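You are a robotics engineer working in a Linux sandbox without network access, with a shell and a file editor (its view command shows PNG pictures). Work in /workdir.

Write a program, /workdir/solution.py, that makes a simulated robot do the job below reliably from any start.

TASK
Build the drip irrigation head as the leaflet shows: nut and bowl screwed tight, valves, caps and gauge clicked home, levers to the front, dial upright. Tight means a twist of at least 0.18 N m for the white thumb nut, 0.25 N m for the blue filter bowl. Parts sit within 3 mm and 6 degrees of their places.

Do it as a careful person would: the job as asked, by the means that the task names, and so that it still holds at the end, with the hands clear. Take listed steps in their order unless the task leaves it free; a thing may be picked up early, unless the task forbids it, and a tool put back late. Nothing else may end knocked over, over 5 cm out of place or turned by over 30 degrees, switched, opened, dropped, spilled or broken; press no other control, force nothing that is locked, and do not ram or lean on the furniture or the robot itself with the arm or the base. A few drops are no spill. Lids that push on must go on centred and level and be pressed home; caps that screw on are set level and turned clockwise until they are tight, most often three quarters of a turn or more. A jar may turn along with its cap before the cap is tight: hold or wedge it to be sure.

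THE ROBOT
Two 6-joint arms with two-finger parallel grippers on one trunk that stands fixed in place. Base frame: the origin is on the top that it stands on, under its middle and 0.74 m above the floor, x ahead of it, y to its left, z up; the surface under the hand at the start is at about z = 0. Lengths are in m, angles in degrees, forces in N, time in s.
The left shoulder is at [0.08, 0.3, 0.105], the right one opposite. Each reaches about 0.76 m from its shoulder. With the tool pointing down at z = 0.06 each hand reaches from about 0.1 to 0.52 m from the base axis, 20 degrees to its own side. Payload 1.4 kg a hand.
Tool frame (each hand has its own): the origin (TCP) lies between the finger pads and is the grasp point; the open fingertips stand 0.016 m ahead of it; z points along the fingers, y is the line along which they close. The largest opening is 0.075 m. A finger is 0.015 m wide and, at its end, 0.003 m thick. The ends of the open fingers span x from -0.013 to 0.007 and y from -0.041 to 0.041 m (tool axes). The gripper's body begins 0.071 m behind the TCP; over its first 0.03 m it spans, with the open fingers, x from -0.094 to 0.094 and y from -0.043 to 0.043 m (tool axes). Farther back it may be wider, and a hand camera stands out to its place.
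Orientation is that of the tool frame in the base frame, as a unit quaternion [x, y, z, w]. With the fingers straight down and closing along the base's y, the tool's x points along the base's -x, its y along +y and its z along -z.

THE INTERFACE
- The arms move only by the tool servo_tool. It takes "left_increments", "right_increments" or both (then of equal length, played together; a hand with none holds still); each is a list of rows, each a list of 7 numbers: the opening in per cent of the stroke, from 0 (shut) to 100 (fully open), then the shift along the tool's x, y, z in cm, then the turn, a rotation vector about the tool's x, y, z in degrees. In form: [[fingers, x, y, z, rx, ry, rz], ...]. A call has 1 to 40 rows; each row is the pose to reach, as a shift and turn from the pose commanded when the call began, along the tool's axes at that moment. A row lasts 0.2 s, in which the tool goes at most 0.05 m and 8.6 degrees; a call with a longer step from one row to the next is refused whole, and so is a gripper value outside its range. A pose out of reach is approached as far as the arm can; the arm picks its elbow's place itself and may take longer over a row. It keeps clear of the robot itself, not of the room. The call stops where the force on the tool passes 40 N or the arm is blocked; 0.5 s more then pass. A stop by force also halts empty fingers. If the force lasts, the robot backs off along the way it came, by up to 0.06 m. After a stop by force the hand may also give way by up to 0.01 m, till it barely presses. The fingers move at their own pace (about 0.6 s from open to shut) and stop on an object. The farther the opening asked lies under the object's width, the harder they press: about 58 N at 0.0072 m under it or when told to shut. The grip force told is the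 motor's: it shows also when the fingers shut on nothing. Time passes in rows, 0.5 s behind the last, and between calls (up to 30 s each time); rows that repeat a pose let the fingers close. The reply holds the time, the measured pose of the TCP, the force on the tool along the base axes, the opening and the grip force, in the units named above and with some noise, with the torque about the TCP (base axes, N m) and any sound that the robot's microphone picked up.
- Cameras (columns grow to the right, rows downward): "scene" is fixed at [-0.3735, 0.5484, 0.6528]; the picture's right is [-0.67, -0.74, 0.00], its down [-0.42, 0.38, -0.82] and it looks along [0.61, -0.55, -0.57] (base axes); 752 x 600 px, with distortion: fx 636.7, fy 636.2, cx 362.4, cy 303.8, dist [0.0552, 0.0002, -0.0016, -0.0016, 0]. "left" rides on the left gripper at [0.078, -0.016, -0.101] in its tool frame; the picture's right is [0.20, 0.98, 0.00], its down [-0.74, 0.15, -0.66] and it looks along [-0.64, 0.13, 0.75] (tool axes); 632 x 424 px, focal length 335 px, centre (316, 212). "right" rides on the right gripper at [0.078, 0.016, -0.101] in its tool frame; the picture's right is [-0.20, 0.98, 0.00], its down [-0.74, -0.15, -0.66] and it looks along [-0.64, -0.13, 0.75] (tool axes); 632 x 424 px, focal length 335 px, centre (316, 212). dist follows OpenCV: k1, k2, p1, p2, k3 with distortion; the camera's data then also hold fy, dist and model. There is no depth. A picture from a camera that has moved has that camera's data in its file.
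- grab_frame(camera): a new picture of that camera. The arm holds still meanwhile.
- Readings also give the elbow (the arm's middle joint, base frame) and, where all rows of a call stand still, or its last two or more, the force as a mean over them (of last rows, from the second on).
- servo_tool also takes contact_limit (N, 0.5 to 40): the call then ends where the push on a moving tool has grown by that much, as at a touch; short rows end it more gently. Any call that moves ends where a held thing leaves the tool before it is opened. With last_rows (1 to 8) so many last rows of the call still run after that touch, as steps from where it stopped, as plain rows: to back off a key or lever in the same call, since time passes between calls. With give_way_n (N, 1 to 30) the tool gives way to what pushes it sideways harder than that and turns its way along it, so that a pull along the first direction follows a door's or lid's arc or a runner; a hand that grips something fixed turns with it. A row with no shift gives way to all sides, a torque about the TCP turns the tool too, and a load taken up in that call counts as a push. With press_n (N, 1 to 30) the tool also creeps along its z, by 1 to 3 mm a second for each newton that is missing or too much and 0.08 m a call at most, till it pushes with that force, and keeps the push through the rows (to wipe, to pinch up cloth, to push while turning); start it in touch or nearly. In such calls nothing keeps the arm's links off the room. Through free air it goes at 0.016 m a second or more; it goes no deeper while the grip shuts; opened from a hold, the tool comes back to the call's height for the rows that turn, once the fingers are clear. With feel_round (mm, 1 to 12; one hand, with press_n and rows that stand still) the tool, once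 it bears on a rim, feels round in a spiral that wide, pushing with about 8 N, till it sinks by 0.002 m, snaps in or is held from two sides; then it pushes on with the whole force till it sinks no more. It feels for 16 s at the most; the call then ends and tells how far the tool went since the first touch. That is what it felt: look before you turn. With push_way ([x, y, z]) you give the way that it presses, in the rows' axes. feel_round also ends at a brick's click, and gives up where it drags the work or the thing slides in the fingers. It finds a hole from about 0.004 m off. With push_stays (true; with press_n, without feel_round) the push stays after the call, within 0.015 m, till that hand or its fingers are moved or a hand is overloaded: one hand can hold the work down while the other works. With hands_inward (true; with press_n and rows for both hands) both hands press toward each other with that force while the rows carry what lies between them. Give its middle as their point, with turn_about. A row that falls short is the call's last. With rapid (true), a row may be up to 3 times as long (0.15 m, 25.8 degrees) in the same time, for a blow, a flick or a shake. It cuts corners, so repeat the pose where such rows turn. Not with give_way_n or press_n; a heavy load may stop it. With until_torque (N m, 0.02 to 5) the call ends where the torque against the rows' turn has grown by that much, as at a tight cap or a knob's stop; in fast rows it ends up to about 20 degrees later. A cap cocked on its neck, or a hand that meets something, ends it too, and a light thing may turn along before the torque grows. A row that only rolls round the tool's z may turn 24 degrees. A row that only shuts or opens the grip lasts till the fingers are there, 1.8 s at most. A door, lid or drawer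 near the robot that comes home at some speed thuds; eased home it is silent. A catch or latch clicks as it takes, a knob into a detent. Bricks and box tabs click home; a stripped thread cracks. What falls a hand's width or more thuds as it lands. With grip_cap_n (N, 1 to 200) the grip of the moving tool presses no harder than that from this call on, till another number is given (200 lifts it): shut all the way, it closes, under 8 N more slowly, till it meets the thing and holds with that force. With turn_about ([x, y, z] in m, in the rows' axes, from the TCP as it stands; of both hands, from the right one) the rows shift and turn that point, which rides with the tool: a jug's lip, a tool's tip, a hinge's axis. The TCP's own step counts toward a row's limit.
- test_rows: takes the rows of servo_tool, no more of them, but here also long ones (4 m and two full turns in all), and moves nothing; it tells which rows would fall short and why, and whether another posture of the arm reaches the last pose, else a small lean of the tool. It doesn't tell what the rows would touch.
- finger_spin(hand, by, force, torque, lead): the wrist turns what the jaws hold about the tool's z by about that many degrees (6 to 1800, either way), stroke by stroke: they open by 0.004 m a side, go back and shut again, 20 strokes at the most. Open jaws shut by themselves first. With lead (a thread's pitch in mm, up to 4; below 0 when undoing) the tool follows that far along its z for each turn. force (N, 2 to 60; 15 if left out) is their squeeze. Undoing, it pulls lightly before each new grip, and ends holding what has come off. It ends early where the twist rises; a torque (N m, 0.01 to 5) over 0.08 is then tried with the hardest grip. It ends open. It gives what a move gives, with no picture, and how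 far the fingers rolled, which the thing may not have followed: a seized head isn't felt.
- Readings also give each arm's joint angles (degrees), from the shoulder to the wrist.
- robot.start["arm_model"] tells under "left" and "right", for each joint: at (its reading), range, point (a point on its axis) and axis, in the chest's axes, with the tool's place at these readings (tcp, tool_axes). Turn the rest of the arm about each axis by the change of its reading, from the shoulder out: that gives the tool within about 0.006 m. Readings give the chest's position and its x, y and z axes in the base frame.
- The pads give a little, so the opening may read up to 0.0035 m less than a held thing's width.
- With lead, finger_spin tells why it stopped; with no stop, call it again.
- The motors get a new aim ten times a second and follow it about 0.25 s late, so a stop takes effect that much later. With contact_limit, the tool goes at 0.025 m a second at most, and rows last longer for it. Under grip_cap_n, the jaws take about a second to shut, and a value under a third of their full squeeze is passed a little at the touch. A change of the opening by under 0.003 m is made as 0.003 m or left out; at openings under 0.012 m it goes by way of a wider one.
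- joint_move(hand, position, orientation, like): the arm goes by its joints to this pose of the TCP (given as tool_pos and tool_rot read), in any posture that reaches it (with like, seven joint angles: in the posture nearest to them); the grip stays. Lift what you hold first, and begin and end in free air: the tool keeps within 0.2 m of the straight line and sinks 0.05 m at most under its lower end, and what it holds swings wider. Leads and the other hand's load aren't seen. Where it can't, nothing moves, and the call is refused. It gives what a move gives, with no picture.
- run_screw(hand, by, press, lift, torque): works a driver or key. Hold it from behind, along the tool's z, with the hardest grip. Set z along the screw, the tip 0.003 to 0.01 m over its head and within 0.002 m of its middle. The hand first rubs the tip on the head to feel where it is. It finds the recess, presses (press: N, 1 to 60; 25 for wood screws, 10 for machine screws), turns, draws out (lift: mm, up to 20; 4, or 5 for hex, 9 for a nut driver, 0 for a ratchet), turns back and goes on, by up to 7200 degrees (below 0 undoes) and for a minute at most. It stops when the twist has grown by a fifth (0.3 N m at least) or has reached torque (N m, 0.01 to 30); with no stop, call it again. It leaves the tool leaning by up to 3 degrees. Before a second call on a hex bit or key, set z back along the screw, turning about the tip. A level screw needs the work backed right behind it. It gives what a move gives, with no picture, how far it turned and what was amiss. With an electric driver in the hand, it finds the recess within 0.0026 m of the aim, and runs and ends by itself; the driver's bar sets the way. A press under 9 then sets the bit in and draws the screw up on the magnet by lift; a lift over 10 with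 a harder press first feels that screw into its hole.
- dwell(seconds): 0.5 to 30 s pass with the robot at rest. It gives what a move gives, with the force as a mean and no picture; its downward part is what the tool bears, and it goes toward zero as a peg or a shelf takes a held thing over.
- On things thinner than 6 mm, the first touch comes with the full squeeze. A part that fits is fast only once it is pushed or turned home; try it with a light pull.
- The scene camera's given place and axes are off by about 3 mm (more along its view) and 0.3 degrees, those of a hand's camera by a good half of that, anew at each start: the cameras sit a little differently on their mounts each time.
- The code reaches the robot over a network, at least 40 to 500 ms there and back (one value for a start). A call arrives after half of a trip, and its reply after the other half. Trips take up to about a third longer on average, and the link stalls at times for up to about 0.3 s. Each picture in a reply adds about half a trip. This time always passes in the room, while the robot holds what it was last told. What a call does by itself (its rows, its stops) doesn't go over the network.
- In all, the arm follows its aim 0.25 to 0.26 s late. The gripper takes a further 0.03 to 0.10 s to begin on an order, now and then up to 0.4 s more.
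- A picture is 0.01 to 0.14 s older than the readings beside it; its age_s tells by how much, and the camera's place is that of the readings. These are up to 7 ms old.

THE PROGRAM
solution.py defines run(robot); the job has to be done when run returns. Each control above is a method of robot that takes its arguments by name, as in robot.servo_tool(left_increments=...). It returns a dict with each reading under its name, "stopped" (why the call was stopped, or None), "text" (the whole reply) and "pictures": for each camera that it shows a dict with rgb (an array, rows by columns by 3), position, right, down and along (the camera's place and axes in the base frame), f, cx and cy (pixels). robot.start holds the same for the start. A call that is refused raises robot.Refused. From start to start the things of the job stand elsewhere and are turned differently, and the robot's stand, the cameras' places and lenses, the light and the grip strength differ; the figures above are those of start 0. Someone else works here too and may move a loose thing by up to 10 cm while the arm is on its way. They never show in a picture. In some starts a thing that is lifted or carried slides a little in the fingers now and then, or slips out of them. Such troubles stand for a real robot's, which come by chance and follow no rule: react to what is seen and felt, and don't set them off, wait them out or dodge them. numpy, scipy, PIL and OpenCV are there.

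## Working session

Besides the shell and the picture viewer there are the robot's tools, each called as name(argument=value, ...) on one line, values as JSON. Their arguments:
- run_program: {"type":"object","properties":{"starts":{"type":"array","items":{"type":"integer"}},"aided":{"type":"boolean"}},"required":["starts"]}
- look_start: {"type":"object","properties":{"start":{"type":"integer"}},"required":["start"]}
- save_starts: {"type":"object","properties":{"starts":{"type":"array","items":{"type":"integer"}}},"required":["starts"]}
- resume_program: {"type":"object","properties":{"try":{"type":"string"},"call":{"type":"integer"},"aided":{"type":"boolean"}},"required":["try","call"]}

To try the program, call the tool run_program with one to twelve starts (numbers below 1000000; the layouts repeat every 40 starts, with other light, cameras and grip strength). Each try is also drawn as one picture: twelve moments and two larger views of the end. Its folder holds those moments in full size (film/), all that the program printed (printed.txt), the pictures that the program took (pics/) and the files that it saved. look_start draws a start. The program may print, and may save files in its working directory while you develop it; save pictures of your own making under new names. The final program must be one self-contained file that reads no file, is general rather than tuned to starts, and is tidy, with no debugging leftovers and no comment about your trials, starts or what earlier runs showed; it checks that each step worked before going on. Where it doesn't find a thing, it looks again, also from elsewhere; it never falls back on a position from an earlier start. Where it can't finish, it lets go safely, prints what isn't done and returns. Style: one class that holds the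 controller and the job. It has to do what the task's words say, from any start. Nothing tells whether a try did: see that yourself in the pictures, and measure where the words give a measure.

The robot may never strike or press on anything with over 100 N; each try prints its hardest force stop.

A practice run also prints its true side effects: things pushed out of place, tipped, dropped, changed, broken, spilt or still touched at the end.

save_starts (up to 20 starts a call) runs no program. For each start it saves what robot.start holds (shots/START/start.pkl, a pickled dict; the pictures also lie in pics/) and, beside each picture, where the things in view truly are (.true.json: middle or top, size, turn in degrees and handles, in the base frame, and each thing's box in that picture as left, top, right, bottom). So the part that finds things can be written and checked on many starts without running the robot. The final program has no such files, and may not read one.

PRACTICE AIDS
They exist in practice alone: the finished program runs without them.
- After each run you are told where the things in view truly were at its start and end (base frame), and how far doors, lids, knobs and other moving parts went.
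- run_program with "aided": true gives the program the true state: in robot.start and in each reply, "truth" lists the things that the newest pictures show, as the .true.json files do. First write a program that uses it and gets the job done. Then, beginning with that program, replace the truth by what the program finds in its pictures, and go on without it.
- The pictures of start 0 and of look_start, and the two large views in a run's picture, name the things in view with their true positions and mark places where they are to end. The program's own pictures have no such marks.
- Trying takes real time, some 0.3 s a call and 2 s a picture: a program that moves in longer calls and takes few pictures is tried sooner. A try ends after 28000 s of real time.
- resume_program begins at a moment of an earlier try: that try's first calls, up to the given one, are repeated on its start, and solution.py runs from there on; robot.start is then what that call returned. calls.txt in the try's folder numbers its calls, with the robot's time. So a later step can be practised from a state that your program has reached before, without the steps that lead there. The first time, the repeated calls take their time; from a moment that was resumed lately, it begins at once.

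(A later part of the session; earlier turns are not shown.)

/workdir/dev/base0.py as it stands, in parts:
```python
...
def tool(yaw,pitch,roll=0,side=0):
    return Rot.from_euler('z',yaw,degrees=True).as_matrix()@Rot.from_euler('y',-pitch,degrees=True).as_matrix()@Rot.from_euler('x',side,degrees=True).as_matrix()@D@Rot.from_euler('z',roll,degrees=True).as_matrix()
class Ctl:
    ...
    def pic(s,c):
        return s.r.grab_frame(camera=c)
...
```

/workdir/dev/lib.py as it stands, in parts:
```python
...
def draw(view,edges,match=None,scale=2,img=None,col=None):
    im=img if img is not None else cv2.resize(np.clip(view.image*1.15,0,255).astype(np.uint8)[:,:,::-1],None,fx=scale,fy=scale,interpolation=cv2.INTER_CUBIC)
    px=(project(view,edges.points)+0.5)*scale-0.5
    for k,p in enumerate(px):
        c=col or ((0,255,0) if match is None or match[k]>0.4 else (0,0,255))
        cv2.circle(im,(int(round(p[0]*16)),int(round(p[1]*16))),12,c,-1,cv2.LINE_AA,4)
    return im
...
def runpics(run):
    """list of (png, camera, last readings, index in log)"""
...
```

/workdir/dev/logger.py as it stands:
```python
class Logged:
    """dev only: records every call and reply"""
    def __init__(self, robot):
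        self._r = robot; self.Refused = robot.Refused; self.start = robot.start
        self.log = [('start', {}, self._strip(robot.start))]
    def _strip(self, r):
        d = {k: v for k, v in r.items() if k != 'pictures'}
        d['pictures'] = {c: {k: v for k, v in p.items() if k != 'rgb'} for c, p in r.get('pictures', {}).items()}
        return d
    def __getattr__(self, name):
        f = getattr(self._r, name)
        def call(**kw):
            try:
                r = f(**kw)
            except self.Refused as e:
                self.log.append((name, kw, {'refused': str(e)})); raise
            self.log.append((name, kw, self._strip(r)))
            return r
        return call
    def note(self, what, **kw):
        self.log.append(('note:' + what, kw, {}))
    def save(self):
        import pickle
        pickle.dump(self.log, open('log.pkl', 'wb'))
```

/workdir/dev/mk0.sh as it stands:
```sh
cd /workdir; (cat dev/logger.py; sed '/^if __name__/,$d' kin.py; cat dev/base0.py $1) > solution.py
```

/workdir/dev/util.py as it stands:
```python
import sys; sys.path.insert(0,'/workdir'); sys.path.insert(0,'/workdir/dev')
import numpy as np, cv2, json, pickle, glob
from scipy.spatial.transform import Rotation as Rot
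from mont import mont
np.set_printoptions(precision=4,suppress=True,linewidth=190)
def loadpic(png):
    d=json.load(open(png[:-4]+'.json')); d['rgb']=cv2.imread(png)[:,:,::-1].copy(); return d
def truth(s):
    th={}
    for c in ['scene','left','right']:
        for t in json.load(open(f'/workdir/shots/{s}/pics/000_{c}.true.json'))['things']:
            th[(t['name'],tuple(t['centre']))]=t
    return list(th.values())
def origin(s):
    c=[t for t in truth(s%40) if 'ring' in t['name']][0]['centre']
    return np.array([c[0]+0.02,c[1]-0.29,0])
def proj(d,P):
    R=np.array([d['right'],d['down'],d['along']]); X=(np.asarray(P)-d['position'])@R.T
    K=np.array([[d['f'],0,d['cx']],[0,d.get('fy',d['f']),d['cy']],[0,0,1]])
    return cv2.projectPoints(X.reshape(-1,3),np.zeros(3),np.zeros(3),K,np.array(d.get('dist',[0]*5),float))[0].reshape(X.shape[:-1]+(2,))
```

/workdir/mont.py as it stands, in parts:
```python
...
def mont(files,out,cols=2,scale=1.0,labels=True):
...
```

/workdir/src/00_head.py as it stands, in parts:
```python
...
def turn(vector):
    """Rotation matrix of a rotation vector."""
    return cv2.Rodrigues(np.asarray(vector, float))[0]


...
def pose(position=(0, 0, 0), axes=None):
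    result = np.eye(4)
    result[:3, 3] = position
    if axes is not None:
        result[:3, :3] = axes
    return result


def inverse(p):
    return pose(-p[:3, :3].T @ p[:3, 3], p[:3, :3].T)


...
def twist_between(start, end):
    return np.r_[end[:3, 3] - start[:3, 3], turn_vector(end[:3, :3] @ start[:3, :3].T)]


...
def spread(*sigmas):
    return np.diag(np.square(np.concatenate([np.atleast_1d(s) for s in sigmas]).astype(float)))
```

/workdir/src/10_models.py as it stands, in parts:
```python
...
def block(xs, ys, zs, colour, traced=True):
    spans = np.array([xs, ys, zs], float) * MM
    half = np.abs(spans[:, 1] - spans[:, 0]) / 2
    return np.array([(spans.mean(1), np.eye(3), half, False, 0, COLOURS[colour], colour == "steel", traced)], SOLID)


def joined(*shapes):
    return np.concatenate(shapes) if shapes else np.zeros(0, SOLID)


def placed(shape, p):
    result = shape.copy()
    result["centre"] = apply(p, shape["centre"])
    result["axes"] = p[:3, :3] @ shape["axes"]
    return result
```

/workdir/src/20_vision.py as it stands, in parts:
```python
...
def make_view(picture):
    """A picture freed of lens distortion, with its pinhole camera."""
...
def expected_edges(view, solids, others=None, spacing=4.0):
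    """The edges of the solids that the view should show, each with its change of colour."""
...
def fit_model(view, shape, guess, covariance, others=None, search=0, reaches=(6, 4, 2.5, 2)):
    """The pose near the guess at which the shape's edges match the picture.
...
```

View /workdir/v/b.png

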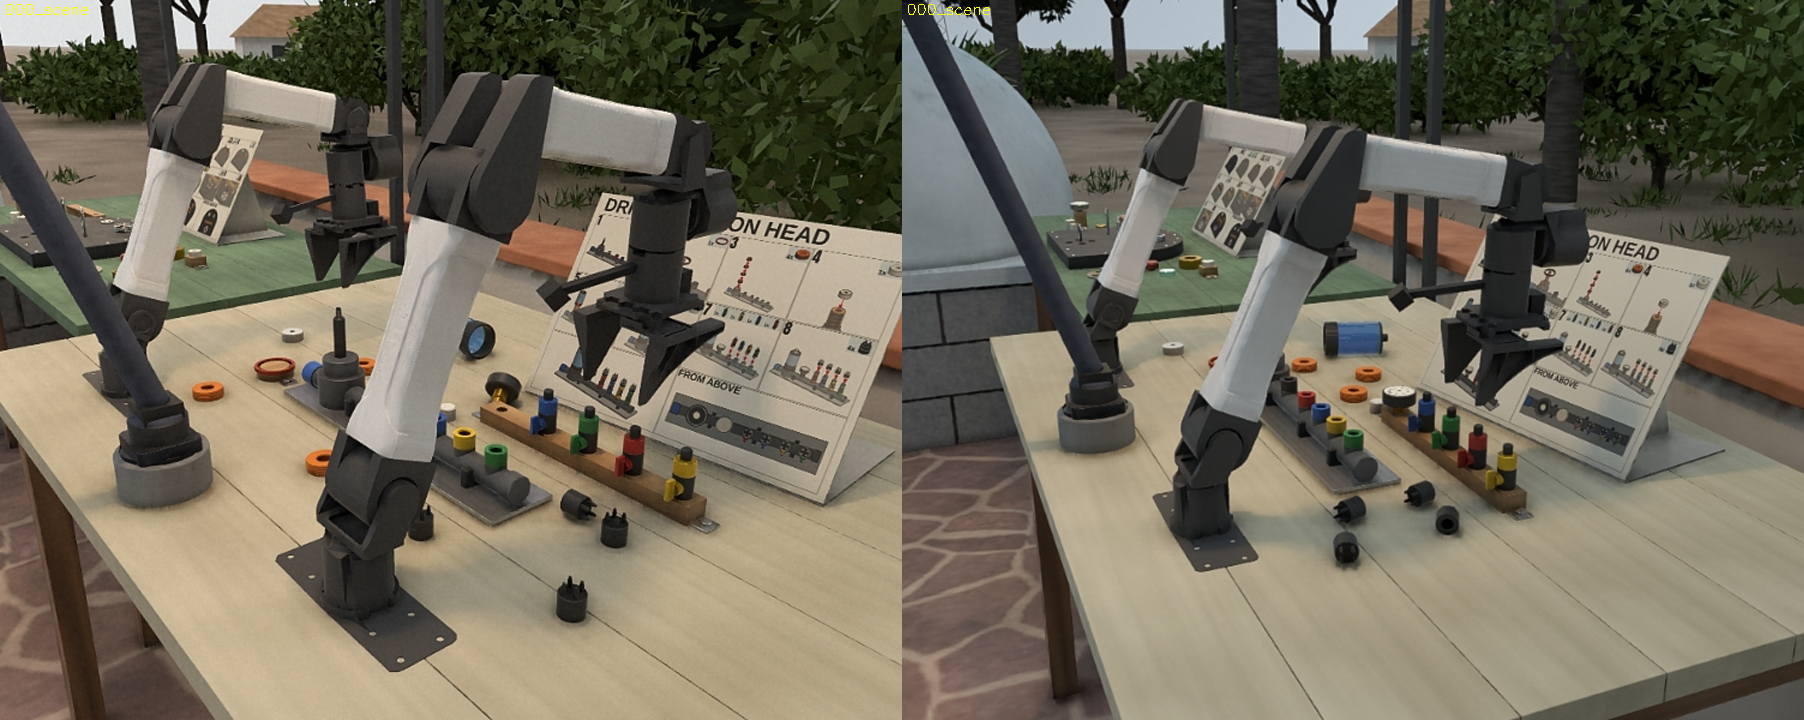

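```bash
cd /workdir; cat > dev/e4.py <<'E'
def go(robot):
    c=Ctl(robot)
    T=robot.start['truth']
    ry=[t for t in T if 'ring' in t['name']][0]['centre'][1]
    cam=np.array([0.078,0,-0.101])
    c.go('left',[0.25,0.55,0.2],tool(30,20)); c.go('right',[0.25,-0.55,0.2],tool(-30,20))
    seen=set()
    for t in T:
        n=t['name']; key=(n.split()[-1],t['tilt']>20)
        if key in seen or 'manif' in n or 'leaf' in n: continue
        seen.add(key)
        p=np.array(t['centre']); h='left' if p[1]>0 else 'right'
        base=np.array([0.06,0.3 if h=='left' else -0.3]); az=np.degrees(np.arctan2(*(p[:2]-base)[::-1]))
        if np.linalg.norm(p[:2]-base)<0.2: seen.discard(key); continue
        c.go(h,np.r_[base+0.27*np.array([np.cos(np.radians(az)),np.sin(np.radians(az))]),0.21],tool(az,20))
        for roll in (-75,0,75):
            R=tool(az,0,roll); a=R@np.array([-0.42,0,0.9]); a/=np.linalg.norm(a)
            top=0.11 if 'bowl' not in n else 0.15
            if abs(p[1]-ry+0.155)<0.12: top=0.165
            zc=top+0.101
            d=(zc-p[2])/-a[2]
            q=p-a*d-R@cam
            if top<0.15: c.go(h,np.r_[q[:2],0.13],R)
            if c.go(h,q,R,hold=2) is not None:
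                c.pic(h); robot.note('obj',t=t)
        c.go(h,np.r_[base+0.27*np.array([np.cos(np.radians(az)),np.sin(np.radians(az))]),0.17],tool(az,0))
        c.go(h,np.r_[base+0.27*np.array([np.cos(np.radians(az)),np.sin(np.radians(az))]),0.21],tool(az,20))
        c.go(h,[0.25,0.55*np.sign(base[1]),0.2],tool(30*np.sign(base[1]),20))
E
sh dev/mk0.sh dev/e4.py
```

```text
(no output)
```

run_program(starts=[19,10], aided=true)

```text
start 19: the program ran to its end; ended at 188 s after 91 calls; force stops 0; side effects: none; picture: runs/008_start19/film.png
truly, at the start (base frame, m): red sealing ring middle [0.25, 0.52, 0.015], turned -90.0 degrees; orange filter pack middle [0.573, 0.539, 0.007], turned 173.0 degrees; orange filter pack middle [0.436, 0.336, 0.007], turned -159.0 degrees; orange filter pack middle [0.325, 0.636, 0.007], turned -85.0 degrees; blue filter bowl middle [0.426, 0.47, 0.056], turned -112.0 degrees; small white cap middle [0.359, 0.287, 0.009], turned 63.0 degrees; pressure gauge middle [0.374, 0.228, 0.017], turned 85.0 degrees; red valve middle [0.392, -0.025, 0.042], turned -90.0 degrees; black outlet head middle [0.099, 0.021, 0.016], turned -104.0 degrees; blue valve middle [0.392, 0.105, 0.042], turned -90.0 degrees; black outlet head middle [0.214, -0.094, 0.013], turned 17.0 degrees; yellow valve middle [0.337, -0.116, 0.01], turned -72.0 degrees; black outlet head middle [0.331, -0.045, 0.016], turned -122.0 degrees; green valve middle [0.392, 0.04, 0.042], turned -90.0 degrees; black outlet head middle [0.251, -0.036, 0.016], turned -101.0 degrees; drip manifold middle [0.27, 0.23, 0.07], turned -90.0 degrees
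truly, at the end (base frame, m): red sealing ring middle [0.25, 0.52, 0.015], turned -90.0 degrees; orange filter pack middle [0.573, 0.539, 0.007], turned 173.0 degrees; orange filter pack middle [0.325, 0.636, 0.007], turned -85.0 degrees; blue filter bowl middle [0.426, 0.47, 0.056], turned -112.0 degrees; pressure gauge middle [0.374, 0.228, 0.017], turned 85.0 degrees; red valve middle [0.392, -0.025, 0.042], turned -90.0 degrees; black outlet head middle [0.099, 0.021, 0.016], turned -104.0 degrees; blue valve middle [0.392, 0.105, 0.042], turned -90.0 degrees; black outlet head middle [0.214, -0.094, 0.013], turned 17.0 degrees; yellow valve middle [0.337, -0.116, 0.01], turned -72.0 degrees; black outlet head middle [0.331, -0.045, 0.016], turned -122.0 degrees; green valve middle [0.392, 0.04, 0.042], turned -90.0 degrees; black outlet head middle [0.251, -0.036, 0.016], turned -101.0 degrees; drip manifold middle [0.27, 0.23, 0.07], turned -90.0 degrees
unreach left [0.576 0.522 0.13 ] [-26.  41.  38.  92.  93.  39.]
unreach left [0.576 0.522 0.11 ] [-26.  53.  21.  99.  93.  45.]
unreach left [0.557 0.532 0.13 ] [-25.  37.  44.  89.  90.   0.]
unreach left [0.557 0.532 0.11 ] [-25.  54.  18. 100.  90.   0.]
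unreach left [0.562 0.552 0.13 ] [-24.  41.  38.  92.  87. -39.]
unreach left [0.562 0.552 0.11 ] [-23.  53.  21.  99.  87. -45.]
unreach left [0.429 0.45  0.165] [-27.  25.  61.  89.  92.  55.]
unreach left [0.408 0.462 0.165] [-25.  29.  56.  91.  90.   0.]
unreach left [0.413 0.485 0.165] [-23.  25.  61.  89.  88. -55.]
unreach right [ 0.392 -0.026  0.13 ] [ 45.  39.  49.  90.  89. -64.]
unreach right [ 0.391 -0.026  0.13 ] [ 45.  44.  47.  89.  90. -64.]
unreach right [ 0.391 -0.026  0.11 ] [ 45.  43.  48.  89.  90. -64.]
unreach right [ 0.391 -0.024  0.13 ] [ 45.  44.  48.  89.  90. -64.]
unreach right [ 0.391 -0.024  0.11 ] [ 45.  44.  48.  89.  90. -64.]
unreach left [0.097 0.033 0.21 ] [-18. -33. 109.  88.  79. -34.]
unreach left [0.25 0.55 0.2 ] [ 25. -38. 110.  88.  87. -10.]

start 10: the program ran to its end; ended at 135 s after 59 calls; force stops 0; side effects: none; picture: runs/008_start10/film.png
truly, at the start (base frame, m): red sealing ring middle [0.25, 0.12, 0.015], turned -90.0 degrees; orange filter pack middle [0.434, -0.035, 0.007], turned 10.0 degrees; orange filter pack middle [0.124, 0.1, 0.007], turned 125.0 degrees; orange filter pack middle [0.502, -0.005, 0.007], turned -30.0 degrees; orange filter pack middle [0.241, 0.3, 0.007], turned 175.0 degrees; white thumb nut middle [0.242, 0.223, 0.008], turned -20.0 degrees; blue filter bowl middle [0.476, 0.143, 0.029], turned 149.0 degrees; small white cap middle [0.356, -0.068, 0.009], turned -15.0 degrees; pressure gauge middle [0.385, -0.1, 0.022], turned -140.0 degrees; red valve middle [0.392, -0.425, 0.042], turned -90.0 degrees; black outlet head middle [0.24, -0.43, 0.016], turned -108.0 degrees; blue valve middle [0.392, -0.295, 0.042], turned -90.0 degrees; black outlet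 head middle [0.154, -0.422, 0.013], turned 37.0 degrees; yellow valve middle [0.392, -0.49, 0.042], turned -90.0 degrees; black outlet head middle [0.187, -0.337, 0.016], turned -106.0 degrees; green valve middle [0.392, -0.36, 0.042], turned -90.0 degrees
truly, at the end (base frame, m): red sealing ring middle [0.25, 0.12, 0.015], turned -90.0 degrees; orange filter pack middle [0.434, -0.035, 0.007], turned 10.0 degrees; orange filter pack middle [0.124, 0.1, 0.007], turned 125.0 degrees; small white cap middle [0.356, -0.068, 0.009], turned -15.0 degrees; pressure gauge middle [0.385, -0.1, 0.022], turned -140.0 degrees; red valve middle [0.392, -0.425, 0.042], turned -90.0 degrees; black outlet head middle [0.24, -0.43, 0.016], turned -108.0 degrees; blue valve middle [0.392, -0.295, 0.042], turned -90.0 degrees; black outlet head middle [0.154, -0.422, 0.013], turned 37.0 degrees; yellow valve middle [0.392, -0.49, 0.042], turned -90.0 degrees; black outlet head middle [0.187, -0.337, 0.016], turned -106.0 degrees; black outlet head middle [0.245, -0.508, 0.013], turned -76.0 degrees; leaflet middle [0.591, -0.346, 0.133], turned -84.0 degrees; steel vent disc middle [0.205, 0.915, 0.009], turned -70.0 degrees; drip manifold middle [0.27, -0.17, 0.07], turned -90.0 degrees
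unreach right [ 0.449 -0.075  0.165] [ 35.  27.  57.  89.  87. -47.]
unreach right [ 0.399 -0.06   0.165] [35. 29. 55. 90. 90. -0.]
unreach right [ 0.401 -0.008  0.165] [36. 27. 57. 89. 93. 47.]
unreach left [0.461 0.122 0.15 ] [19. 34. 51. 91. 92. 56.]
unreach left [0.452 0.152 0.15 ] [21. 40. 41. 95. 90.  0.]
unreach left [0.479 0.168 0.15 ] [ 22.  34.  51.  91.  88. -56.]
unreach right [ 0.372 -0.107  0.165] [ 38.  23.  67.  89.  89. -69.]
unreach right [ 0.323 -0.094  0.165] [38. 26. 64. 90. 90. -0.]
unreach right [ 0.322 -0.043  0.165] [38. 23. 67. 89. 91. 69.]
unreach right [ 0.395 -0.134  0.165] [ 32.  22.  66.  88.  88. -63.]
unreach right [ 0.354 -0.119  0.165] [32. 29. 59. 92. 90. -0.]
unreach right [ 0.359 -0.075  0.165] [31. 22. 66. 88. 92. 63.]
```

```bash
cd /workdir; cat > dev/t.py <<'E'
from lib import *
out=[]
for run in ['runs/008_start19','runs/008_start10']:
    pics,L=runpics(run)
    for f,c,r,i in pics:
        t=L[i+1][1]['t']; d=loadpic(f); p=proj(d,np.array(t['centre'])).astype(int)
        if 'pack' in t['name'] or 'ring' in t['name'] and 'start10' in run: continue
        im=cv2.copyMakeBorder(d['rgb'][:,:,::-1],100,100,100,100,0)
        w=90 if 'bowl' in t['name'] else 60
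        cr=im[p[1]+100-w:p[1]+100+w,p[0]+100-w:p[0]+100+w][::-1,::-1]
        cr=np.clip(255*(cr/255)**0.7,0,255).astype(np.uint8)
        cr=cv2.resize(cr,(300,300),interpolation=cv2.INTER_CUBIC); cv2.putText(cr,run[-2:]+f[-14:-4],(2,12),0,0.45,(0,0,255)); out.append(cr)
print(len(out)); mont(out,'v/a.png',6)
E
python3 dev/t.py
```

```text
25
```

View /workdir/v/a.png

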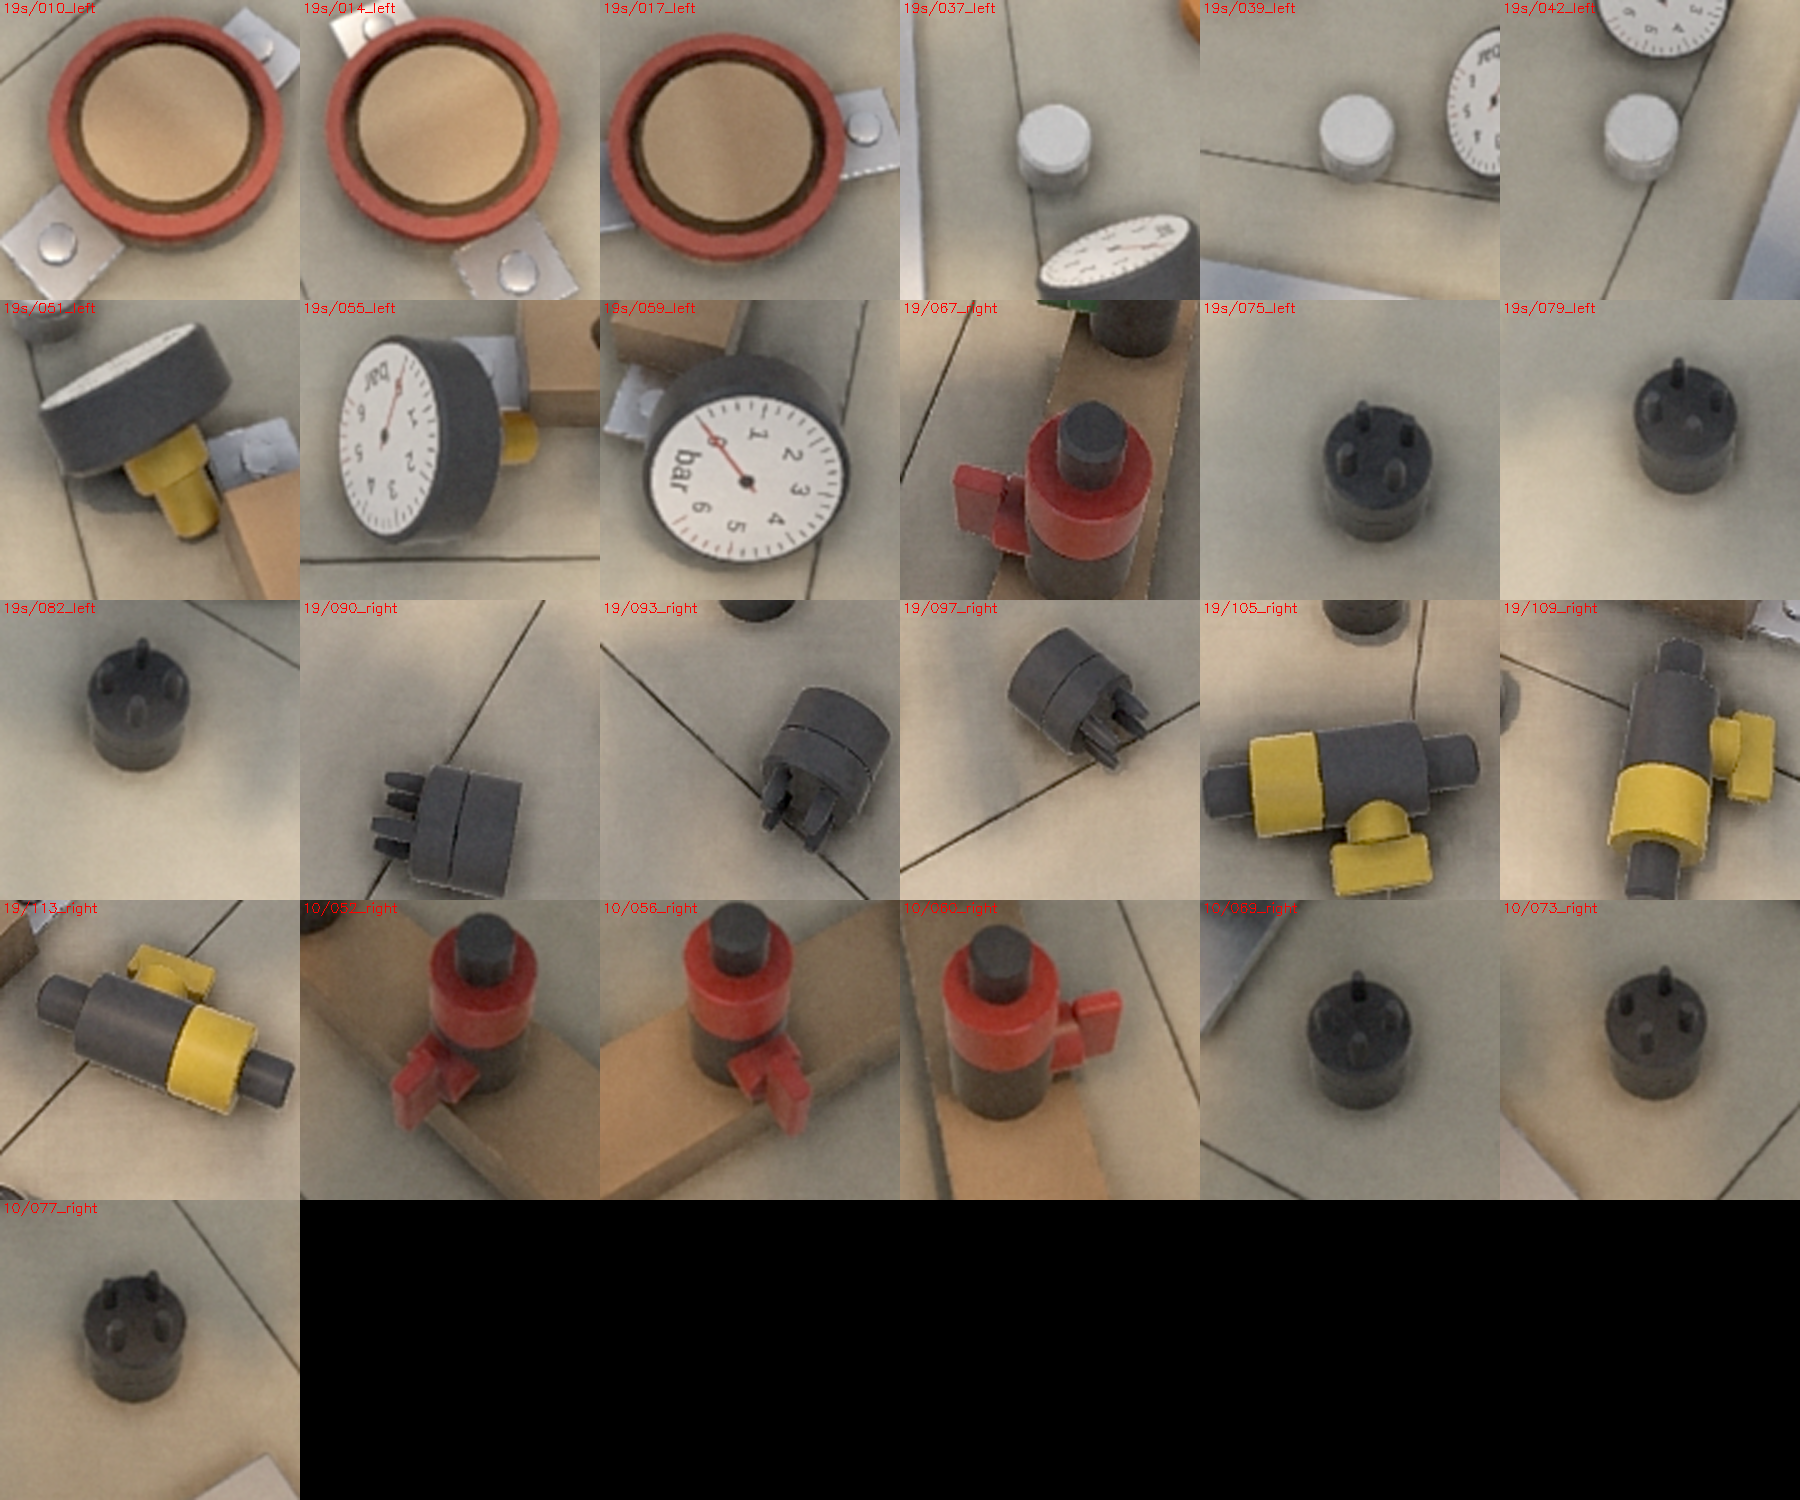

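```bash
cd /workdir; cat > dev/geo.py <<'E'
from lib import *
from scipy.spatial import ConvexHull
D0=dict(px=45,py=220,pz=4,pipe_r=14,pipe_z=22,sl_r=16,sl_y0=194,sl_y1=220,en_r=16,en_y0=-217,en_y1=-198,
 fy=135,f_r=33,f_z=50,n_r=24,n_z=68,s_r=8,s_z=124,t_r=4,t_z=140,
 gy=50,y1=-20,y2=-72,y3=-124,y4=-176,so_r=12.5,so_b=7,so_z=50,gs_r=12,gs_b=7,gs_z=50,
 c1=88,c2=-46,c3=-150,c_w=5,c_x0=14,c_x1=24,c_z=22,
 rk_w=15,rk_y0=-345,rk_y1=-20,rk_z=20,tab_l=22,tab_w=12,tab_z=2,
 st_r=27,st_z=12,bo_r=21.5,bo_z=17,stab=51,
 ri_r=29.5,ri_b=25,
 v_sr=6,v_z1=12,v_br=11,v_z2=38,v_cr=11.5,v_z3=55,v_tr=6,v_hz=23,v_hr=7,v_hx=-17,v_lx=-26.5,v_lw=2.5,v_l0=11,v_l1=35,
 g_sr=6,g_z1=14,g_hr=8.5,g_z2=28,g_r=24,g_fr=22,g_z3=43.5,
 p_r=21,p_b=8.5,p_z=14,nu_r=18,nu_b=4.5,nu_z=15,ca_r=11.5,ca_z=18,
 h_r=13,h_z=22,h_b=6.5,h_br=2.3,h_bo=5.7,
 b_cr=29.5,b_cz=20,b_b=25,b_r=27,b_z=97,b_er=27,b_ez=101,b_nr=6)
def shapes(d):
    d=SimpleNamespace(**d); S={}
    S['bench']=joined(block((-d.px,d.px),(-d.py,d.py),(0,d.pz),'steel'),
      rod((d.en_y1,d.sl_y0),d.pipe_r,'grey',(d.pipe_z,0),axis=1),rod((d.sl_y0,d.sl_y1),d.sl_r,'blue',(d.pipe_z,0),axis=1),rod((d.en_y0,d.en_y1),d.en_r,'grey',(d.pipe_z,0),axis=1),
      rod((d.pz,d.f_z),d.f_r,'grey',(0,d.fy)),rod((d.f_z,d.n_z),d.n_r,'grey',(0,d.fy)),rod((d.n_z,d.s_z),d.s_r,'black',(0,d.fy)),rod((d.s_z,d.t_z),d.t_r,'black',(0,d.fy)),
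      rod((d.pipe_z+6,d.gs_z),d.gs_r,'grey',(0,d.gy),d.gs_b),
      *[rod((d.pipe_z+6,d.so_z),d.so_r,c,(0,y),d.so_b) for c,y in zip(('red','blue','yellow','green'),(d.y1,d.y2,d.y3,d.y4))],
      *[block((s*d.c_x0,s*d.c_x1),(y-d.c_w,y+d.c_w),(d.pz,d.c_z),'black') for s in (-1,1) for y in (d.c1,d.c2,d.c3)],
      block((130-d.rk_w,130+d.rk_w),(d.rk_y0,d.rk_y1),(0,d.rk_z),'wood'),
      block((130-d.tab_w,130+d.tab_w),(d.rk_y1,d.rk_y1+d.tab_l),(0,d.tab_z),'steel'),block((130-d.tab_w,130+d.tab_w),(d.rk_y0-d.tab_l,d.rk_y0),(0,d.tab_z),'steel'),
      rod((0,d.st_z),d.st_r,'wood',(-20,290)),rod((d.st_z,d.bo_z),d.bo_r,'wood',(-20,290)),block((-20-d.tab_w,-20+d.tab_w),(290-d.stab,290+d.stab),(0,d.tab_z),'steel'))
    S['ring']=rod((0,6),d.ri_r,'rubber',bore=d.ri_b)
    for c in ('red','blue','yellow','green'):
        S[c]=joined(rod((0,d.v_z1),d.v_sr,'black'),rod((d.v_z1,d.v_z2),d.v_br,'black'),rod((d.v_z2,d.v_z3),d.v_cr,c),rod((d.v_z3,68),d.v_tr,'black'),
            rod((d.v_hx,-5),d.v_hr,c,(0,d.v_hz),axis=0),block((d.v_lx,d.v_hx),(-d.v_lw,d.v_lw),(d.v_l0,d.v_l1),c))
    S['gauge']=joined(rod((0,d.g_z1),d.g_sr,'brass'),rod((d.g_z1,d.g_z2),d.g_hr,'brass'),rod((d.g_z2,d.g_z3),d.g_r,'black'),rod((d.g_z3,44),d.g_fr,'white'))
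    S['pack']=rod((0,d.p_z),d.p_r,'orange',bore=d.p_b); S['nut']=rod((0,d.nu_z),d.nu_r,'white',bore=d.nu_b); S['cap']=rod((0,d.ca_z),d.ca_r,'white')
    S['head']=joined(rod((0,13),d.h_r,'black',bore=d.h_b),rod((13,d.h_z),d.h_r,'black'),*[rod((d.h_z,32),d.h_br,'black',(a*d.h_bo,b*d.h_bo)) for a in (-1,1) for b in (-1,1)])
    S['bowl']=joined(rod((0,d.b_cz),d.b_cr,'black',bore=d.b_b),rod((d.b_cz,d.b_z),d.b_r,'bowl',bore=d.b_b),rod((d.b_z,d.b_ez),d.b_er,'black'),rod((d.b_ez,111),d.b_nr,'black'))
    return S
HEIGHT=dict(ring=6,gauge=44,pack=14,nut=15,cap=18,head=32,bowl=111,red=68,blue=68,yellow=68,green=68)
def kind(n):
    w=n.split()
    return w[0] if w[-1]=='valve' else w[-1]
def hull(pts):
    e=ConvexHull(np.array(pts,float)*MM).equations
    return e[np.unique(e.round(4),axis=0,return_index=True)[1]]
def finger_screens(T,gap,hand):
    out=[];g=gap*500
    for s in (-1,1):
        tip=[(x,s*(g+y),z) for z,xs,ys in ((14,(-5,11),(-1,4)),(-15.5,(-27,11),(-1,9))) for x in xs for y in ys]
        root=[(x,s*(g+y),z) for z,xs,ys in ((-15.5,(-27,11),(-1,9)),(-58,(-60,11),(-1,27)),(-75,(-60,11),(-1,28))) for x in xs for y in ys]
        out+=[hull(tip),hull(root)]
    out.append(hull([(x,y,z) for x in (-95,10) for y in (-75,75) for z in (-64,-95)]))
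    Ti=inverse(T)
    return [p@Ti for p in out]
MOUNT={'left':pose([0.0778,-0.016,-0.1018],Rot.from_matrix([[0.202,-0.7383,-0.6434],[0.9794,0.1518,0.1333],[-0.0006,-0.657,0.7538]]).as_matrix()),
 'right':pose([0.0778,0.016,-0.1009],Rot.from_matrix([[-0.2039,-0.7381,-0.6431],[0.979,-0.1541,-0.1335],[-0.0005,-0.6569,0.754]]).as_matrix())}
def setpose(v,p,hand,gap):
    v.pose=p; v.screens=finger_screens(p@inverse(MOUNT[hand]),gap,hand)
def standing(T):
    out=[]
    for t in T:
        k=kind(t['name'])
        if k in HEIGHT and t['tilt']==0:
            c=np.array(t['centre'],float); z=round(t['foot_top_z'][0],3)
            if t['name'].endswith('valve'): c[0]=round(c[0]+0.008,3)
            out.append((k,pose([c[0],c[1],z],turn(Z*np.radians(t['yaw']+90)))))
    return out
def runtruth(L):
    d={}
    for n,kw,r in L:
        for t in r.get('truth',[]): d[(t['name'],tuple(t['centre']))]=t
    return list(d.values())
def world(S,o,objs):
    return joined(placed(S['bench'],pose(o)),*[placed(S[k],p) for k,p in objs])
def fitcam(v,W,hand,gap,search,sig=(0.01,0.08)):
    pv=v.pose[:3,3]+0.1*v.pose[:3,2]
    f=fit_model(v,placed(W,pose(-pv)),pose(pv),spread([sig[0]]*3,[sig[1]]*3),search=search,reaches=(12,8,5,3,2) if search else (4,2.5,2))
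    setpose(v,pose(pv)@inverse(f.pose)@v.pose,hand,gap)
    return f
E
cat > dev/t.py <<'E'
from geo import *
import time
S=shapes(D0); out=[]
run='runs/006_start0'; pics,L=runpics(run); W=world(S,origin(0),standing(runtruth(L)))
for f,c,r,i in pics:
    if c=='scene': continue
    v=make_view(loadpic(f)); setpose(v,v.pose,c,0.075); p0=v.pose
    t=time.time(); ft=fitcam(v,W,c,0.075,40); ft=fitcam(v,W,c,0.075,0)
    tw=twist_between(p0@inverse(MOUNT[c]),v.pose@inverse(MOUNT[c]))
    print(f[-14:],round(ft.score,2),ft.count,(tw[:3]*1000).round(1),np.degrees(tw[3:]).round(1),round(time.time()-t,2))
    if f[-13:-4] in ('/012_left','/019_left','/027_left') or len(out)==3 and c=='right': out.append(draw(v,expected_edges(v,W),scale=1.5))
mont(out,'v/a.png',2)
E
python3 dev/t.py
```

```text
s/005_left.png 0.64 755 [ 1.6  4.  -6.5] [ 2.2  0.2 -0.8] 0.25
s/007_left.png 0.49 878 [ 3.1  2.9 -2.6] [ 1.9  0.5 -0.8] 0.3
s/010_left.png 0.56 798 [ 2.4  6.3 -7. ] [ 2.5 -0.1 -0.8] 0.2
s/012_left.png 0.49 1108 [ 4.9  6.3 -5.9] [ 2.5 -0.4 -0.9] 0.29
s/015_left.png 0.57 936 [ 2.8  5.5 -8.2] [ 2.8 -0.6 -1.2] 0.26
s/017_left.png 0.58 867 [ 2.   4.8 -7.7] [ 2.6 -0.1 -0.9] 0.24
s/019_left.png 0.53 679 [ 0.3  3.6 -5.6] [ 2.1  0.5 -1.1] 0.19
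s/022_left.png 0.51 616 [ 0.2  4.4 -6.2] [ 2.2  0.2 -0.8] 0.17
s/024_left.png 0.54 917 [ 4.5  6.6 -7.3] [ 2.7 -0.5 -0.8] 0.24
s/027_left.png 0.5 907 [ -0.7   2.4 -11. ] [ 3.2 -2.5 -1.1] 0.3
s/029_left.png 0.59 622 [-0.8  2.5 -5.2] [ 1.7  0.8 -1.2] 0.18
s/032_left.png 0.55 874 [ 3.1  5.7 -7.9] [ 2.6 -0.3 -0.8] 0.25
s/034_left.png 0.54 992 [ 3.9  6.3 -7.2] [ 2.7 -0.3 -0.8] 0.37
s/036_left.png 0.6 719 [-0.6  3.3 -6.8] [ 2.3  0.2 -0.9] 0.2
s/039_left.png 0.54 671 [-0.1  3.8 -6.3] [ 2.1  0.2 -1. ] 0.18
s/041_left.png 0.55 984 [ 1.1  5.8 -9.7] [ 2.8 -1.1 -0.8] 0.27
s/044_left.png 0.53 990 [  1.2   5.4 -11.4] [ 2.9 -1.1 -0.9] 0.28
s/046_left.png 0.48 1122 [ 2.6  3.5 -6.1] [ 2.4 -0.1 -1. ] 0.3
s/049_left.png 0.6 794 [ 0.2  3.5 -7. ] [ 2.4 -0.  -1.1] 0.27
/053_right.png 0.53 1143 [ -5.  -10.5 -14.1] [-2.6 -1.2  3.3] 0.3
/055_right.png 0.29 1145 [ 3.4 -6.5 -0.9] [-3.3  1.4  1.6] 0.35
/058_right.png 0.47 1120 [-3.7 -7.7 -5.9] [-1.2 -0.   3.4] 0.34
/060_right.png 0.44 884 [ -0.1 -10.7  -8.3] [-3.2 -0.2  2.8] 0.28
/062_right.png 0.34 1155 [  0.7 -13.5 -12.4] [-3.9 -1.1  2.6] 0.53
/065_right.png 0.5 1113 [ -1.5 -11.6  -4.7] [-1.7 -0.4  3.5] 0.36
/067_right.png 0.5 1105 [  0.2 -13.4 -10.9] [-2.4 -1.   3.1] 0.3
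/070_right.png 0.55 997 [ 2.4 -8.8 -3.4] [-2.1  1.5  3.4] 0.33
/073_right.png 0.37 1064 [  5.6 -11.7  -6.4] [-4.1  0.1  2.6] 0.29
/075_right.png 0.18 993 [ 3.2 -0.4  9. ] [-2.8  4.3 -0.7] 0.32
/078_right.png 0.53 915 [-3.8 -9.4 -9.9] [-2.4 -0.7  3.4] 0.3
/080_right.png 0.29 1131 [  0.7  -4.9 -10.1] [-4.  -0.6  0.9] 0.32
/083_right.png 0.51 1107 [-3.4 -8.7 -9. ] [-2.5 -0.6  3.4] 0.34
/086_right.png 0.41 1002 [  4.4 -12.4 -11.4] [-1.4  0.9  3.2] 0.31
/088_right.png 0.43 976 [  5.5 -13.1 -11. ] [-1.4  0.6  3.1] 0.3
/090_right.png 0.51 1142 [  3.6 -11.8  -2.9] [-2.6  1.1  3.1] 0.39
/093_right.png 0.51 1074 [  5.8 -12.7  -6.9] [-4.2  0.3  2.8] 0.31
/095_right.png 0.54 1139 [ -5.6  -9.7 -11.6] [-2.7 -1.   3.5] 0.3
/098_right.png 0.57 942 [ 1.2 -8.1 -2.6] [-0.5  0.   3.5] 0.32
/100_right.png 0.52 997 [ 1.8 -6.9 -2.7] [-1.5  1.6  3.4] 0.35
/102_right.png 0.49 1288 [ 0.1 -4.1 -3.4] [-0.6  1.3  3.3] 0.37
/105_right.png 0.5 1087 [-1.  -9.9 -7.8] [-2.5 -0.7  3. ] 0.32
```

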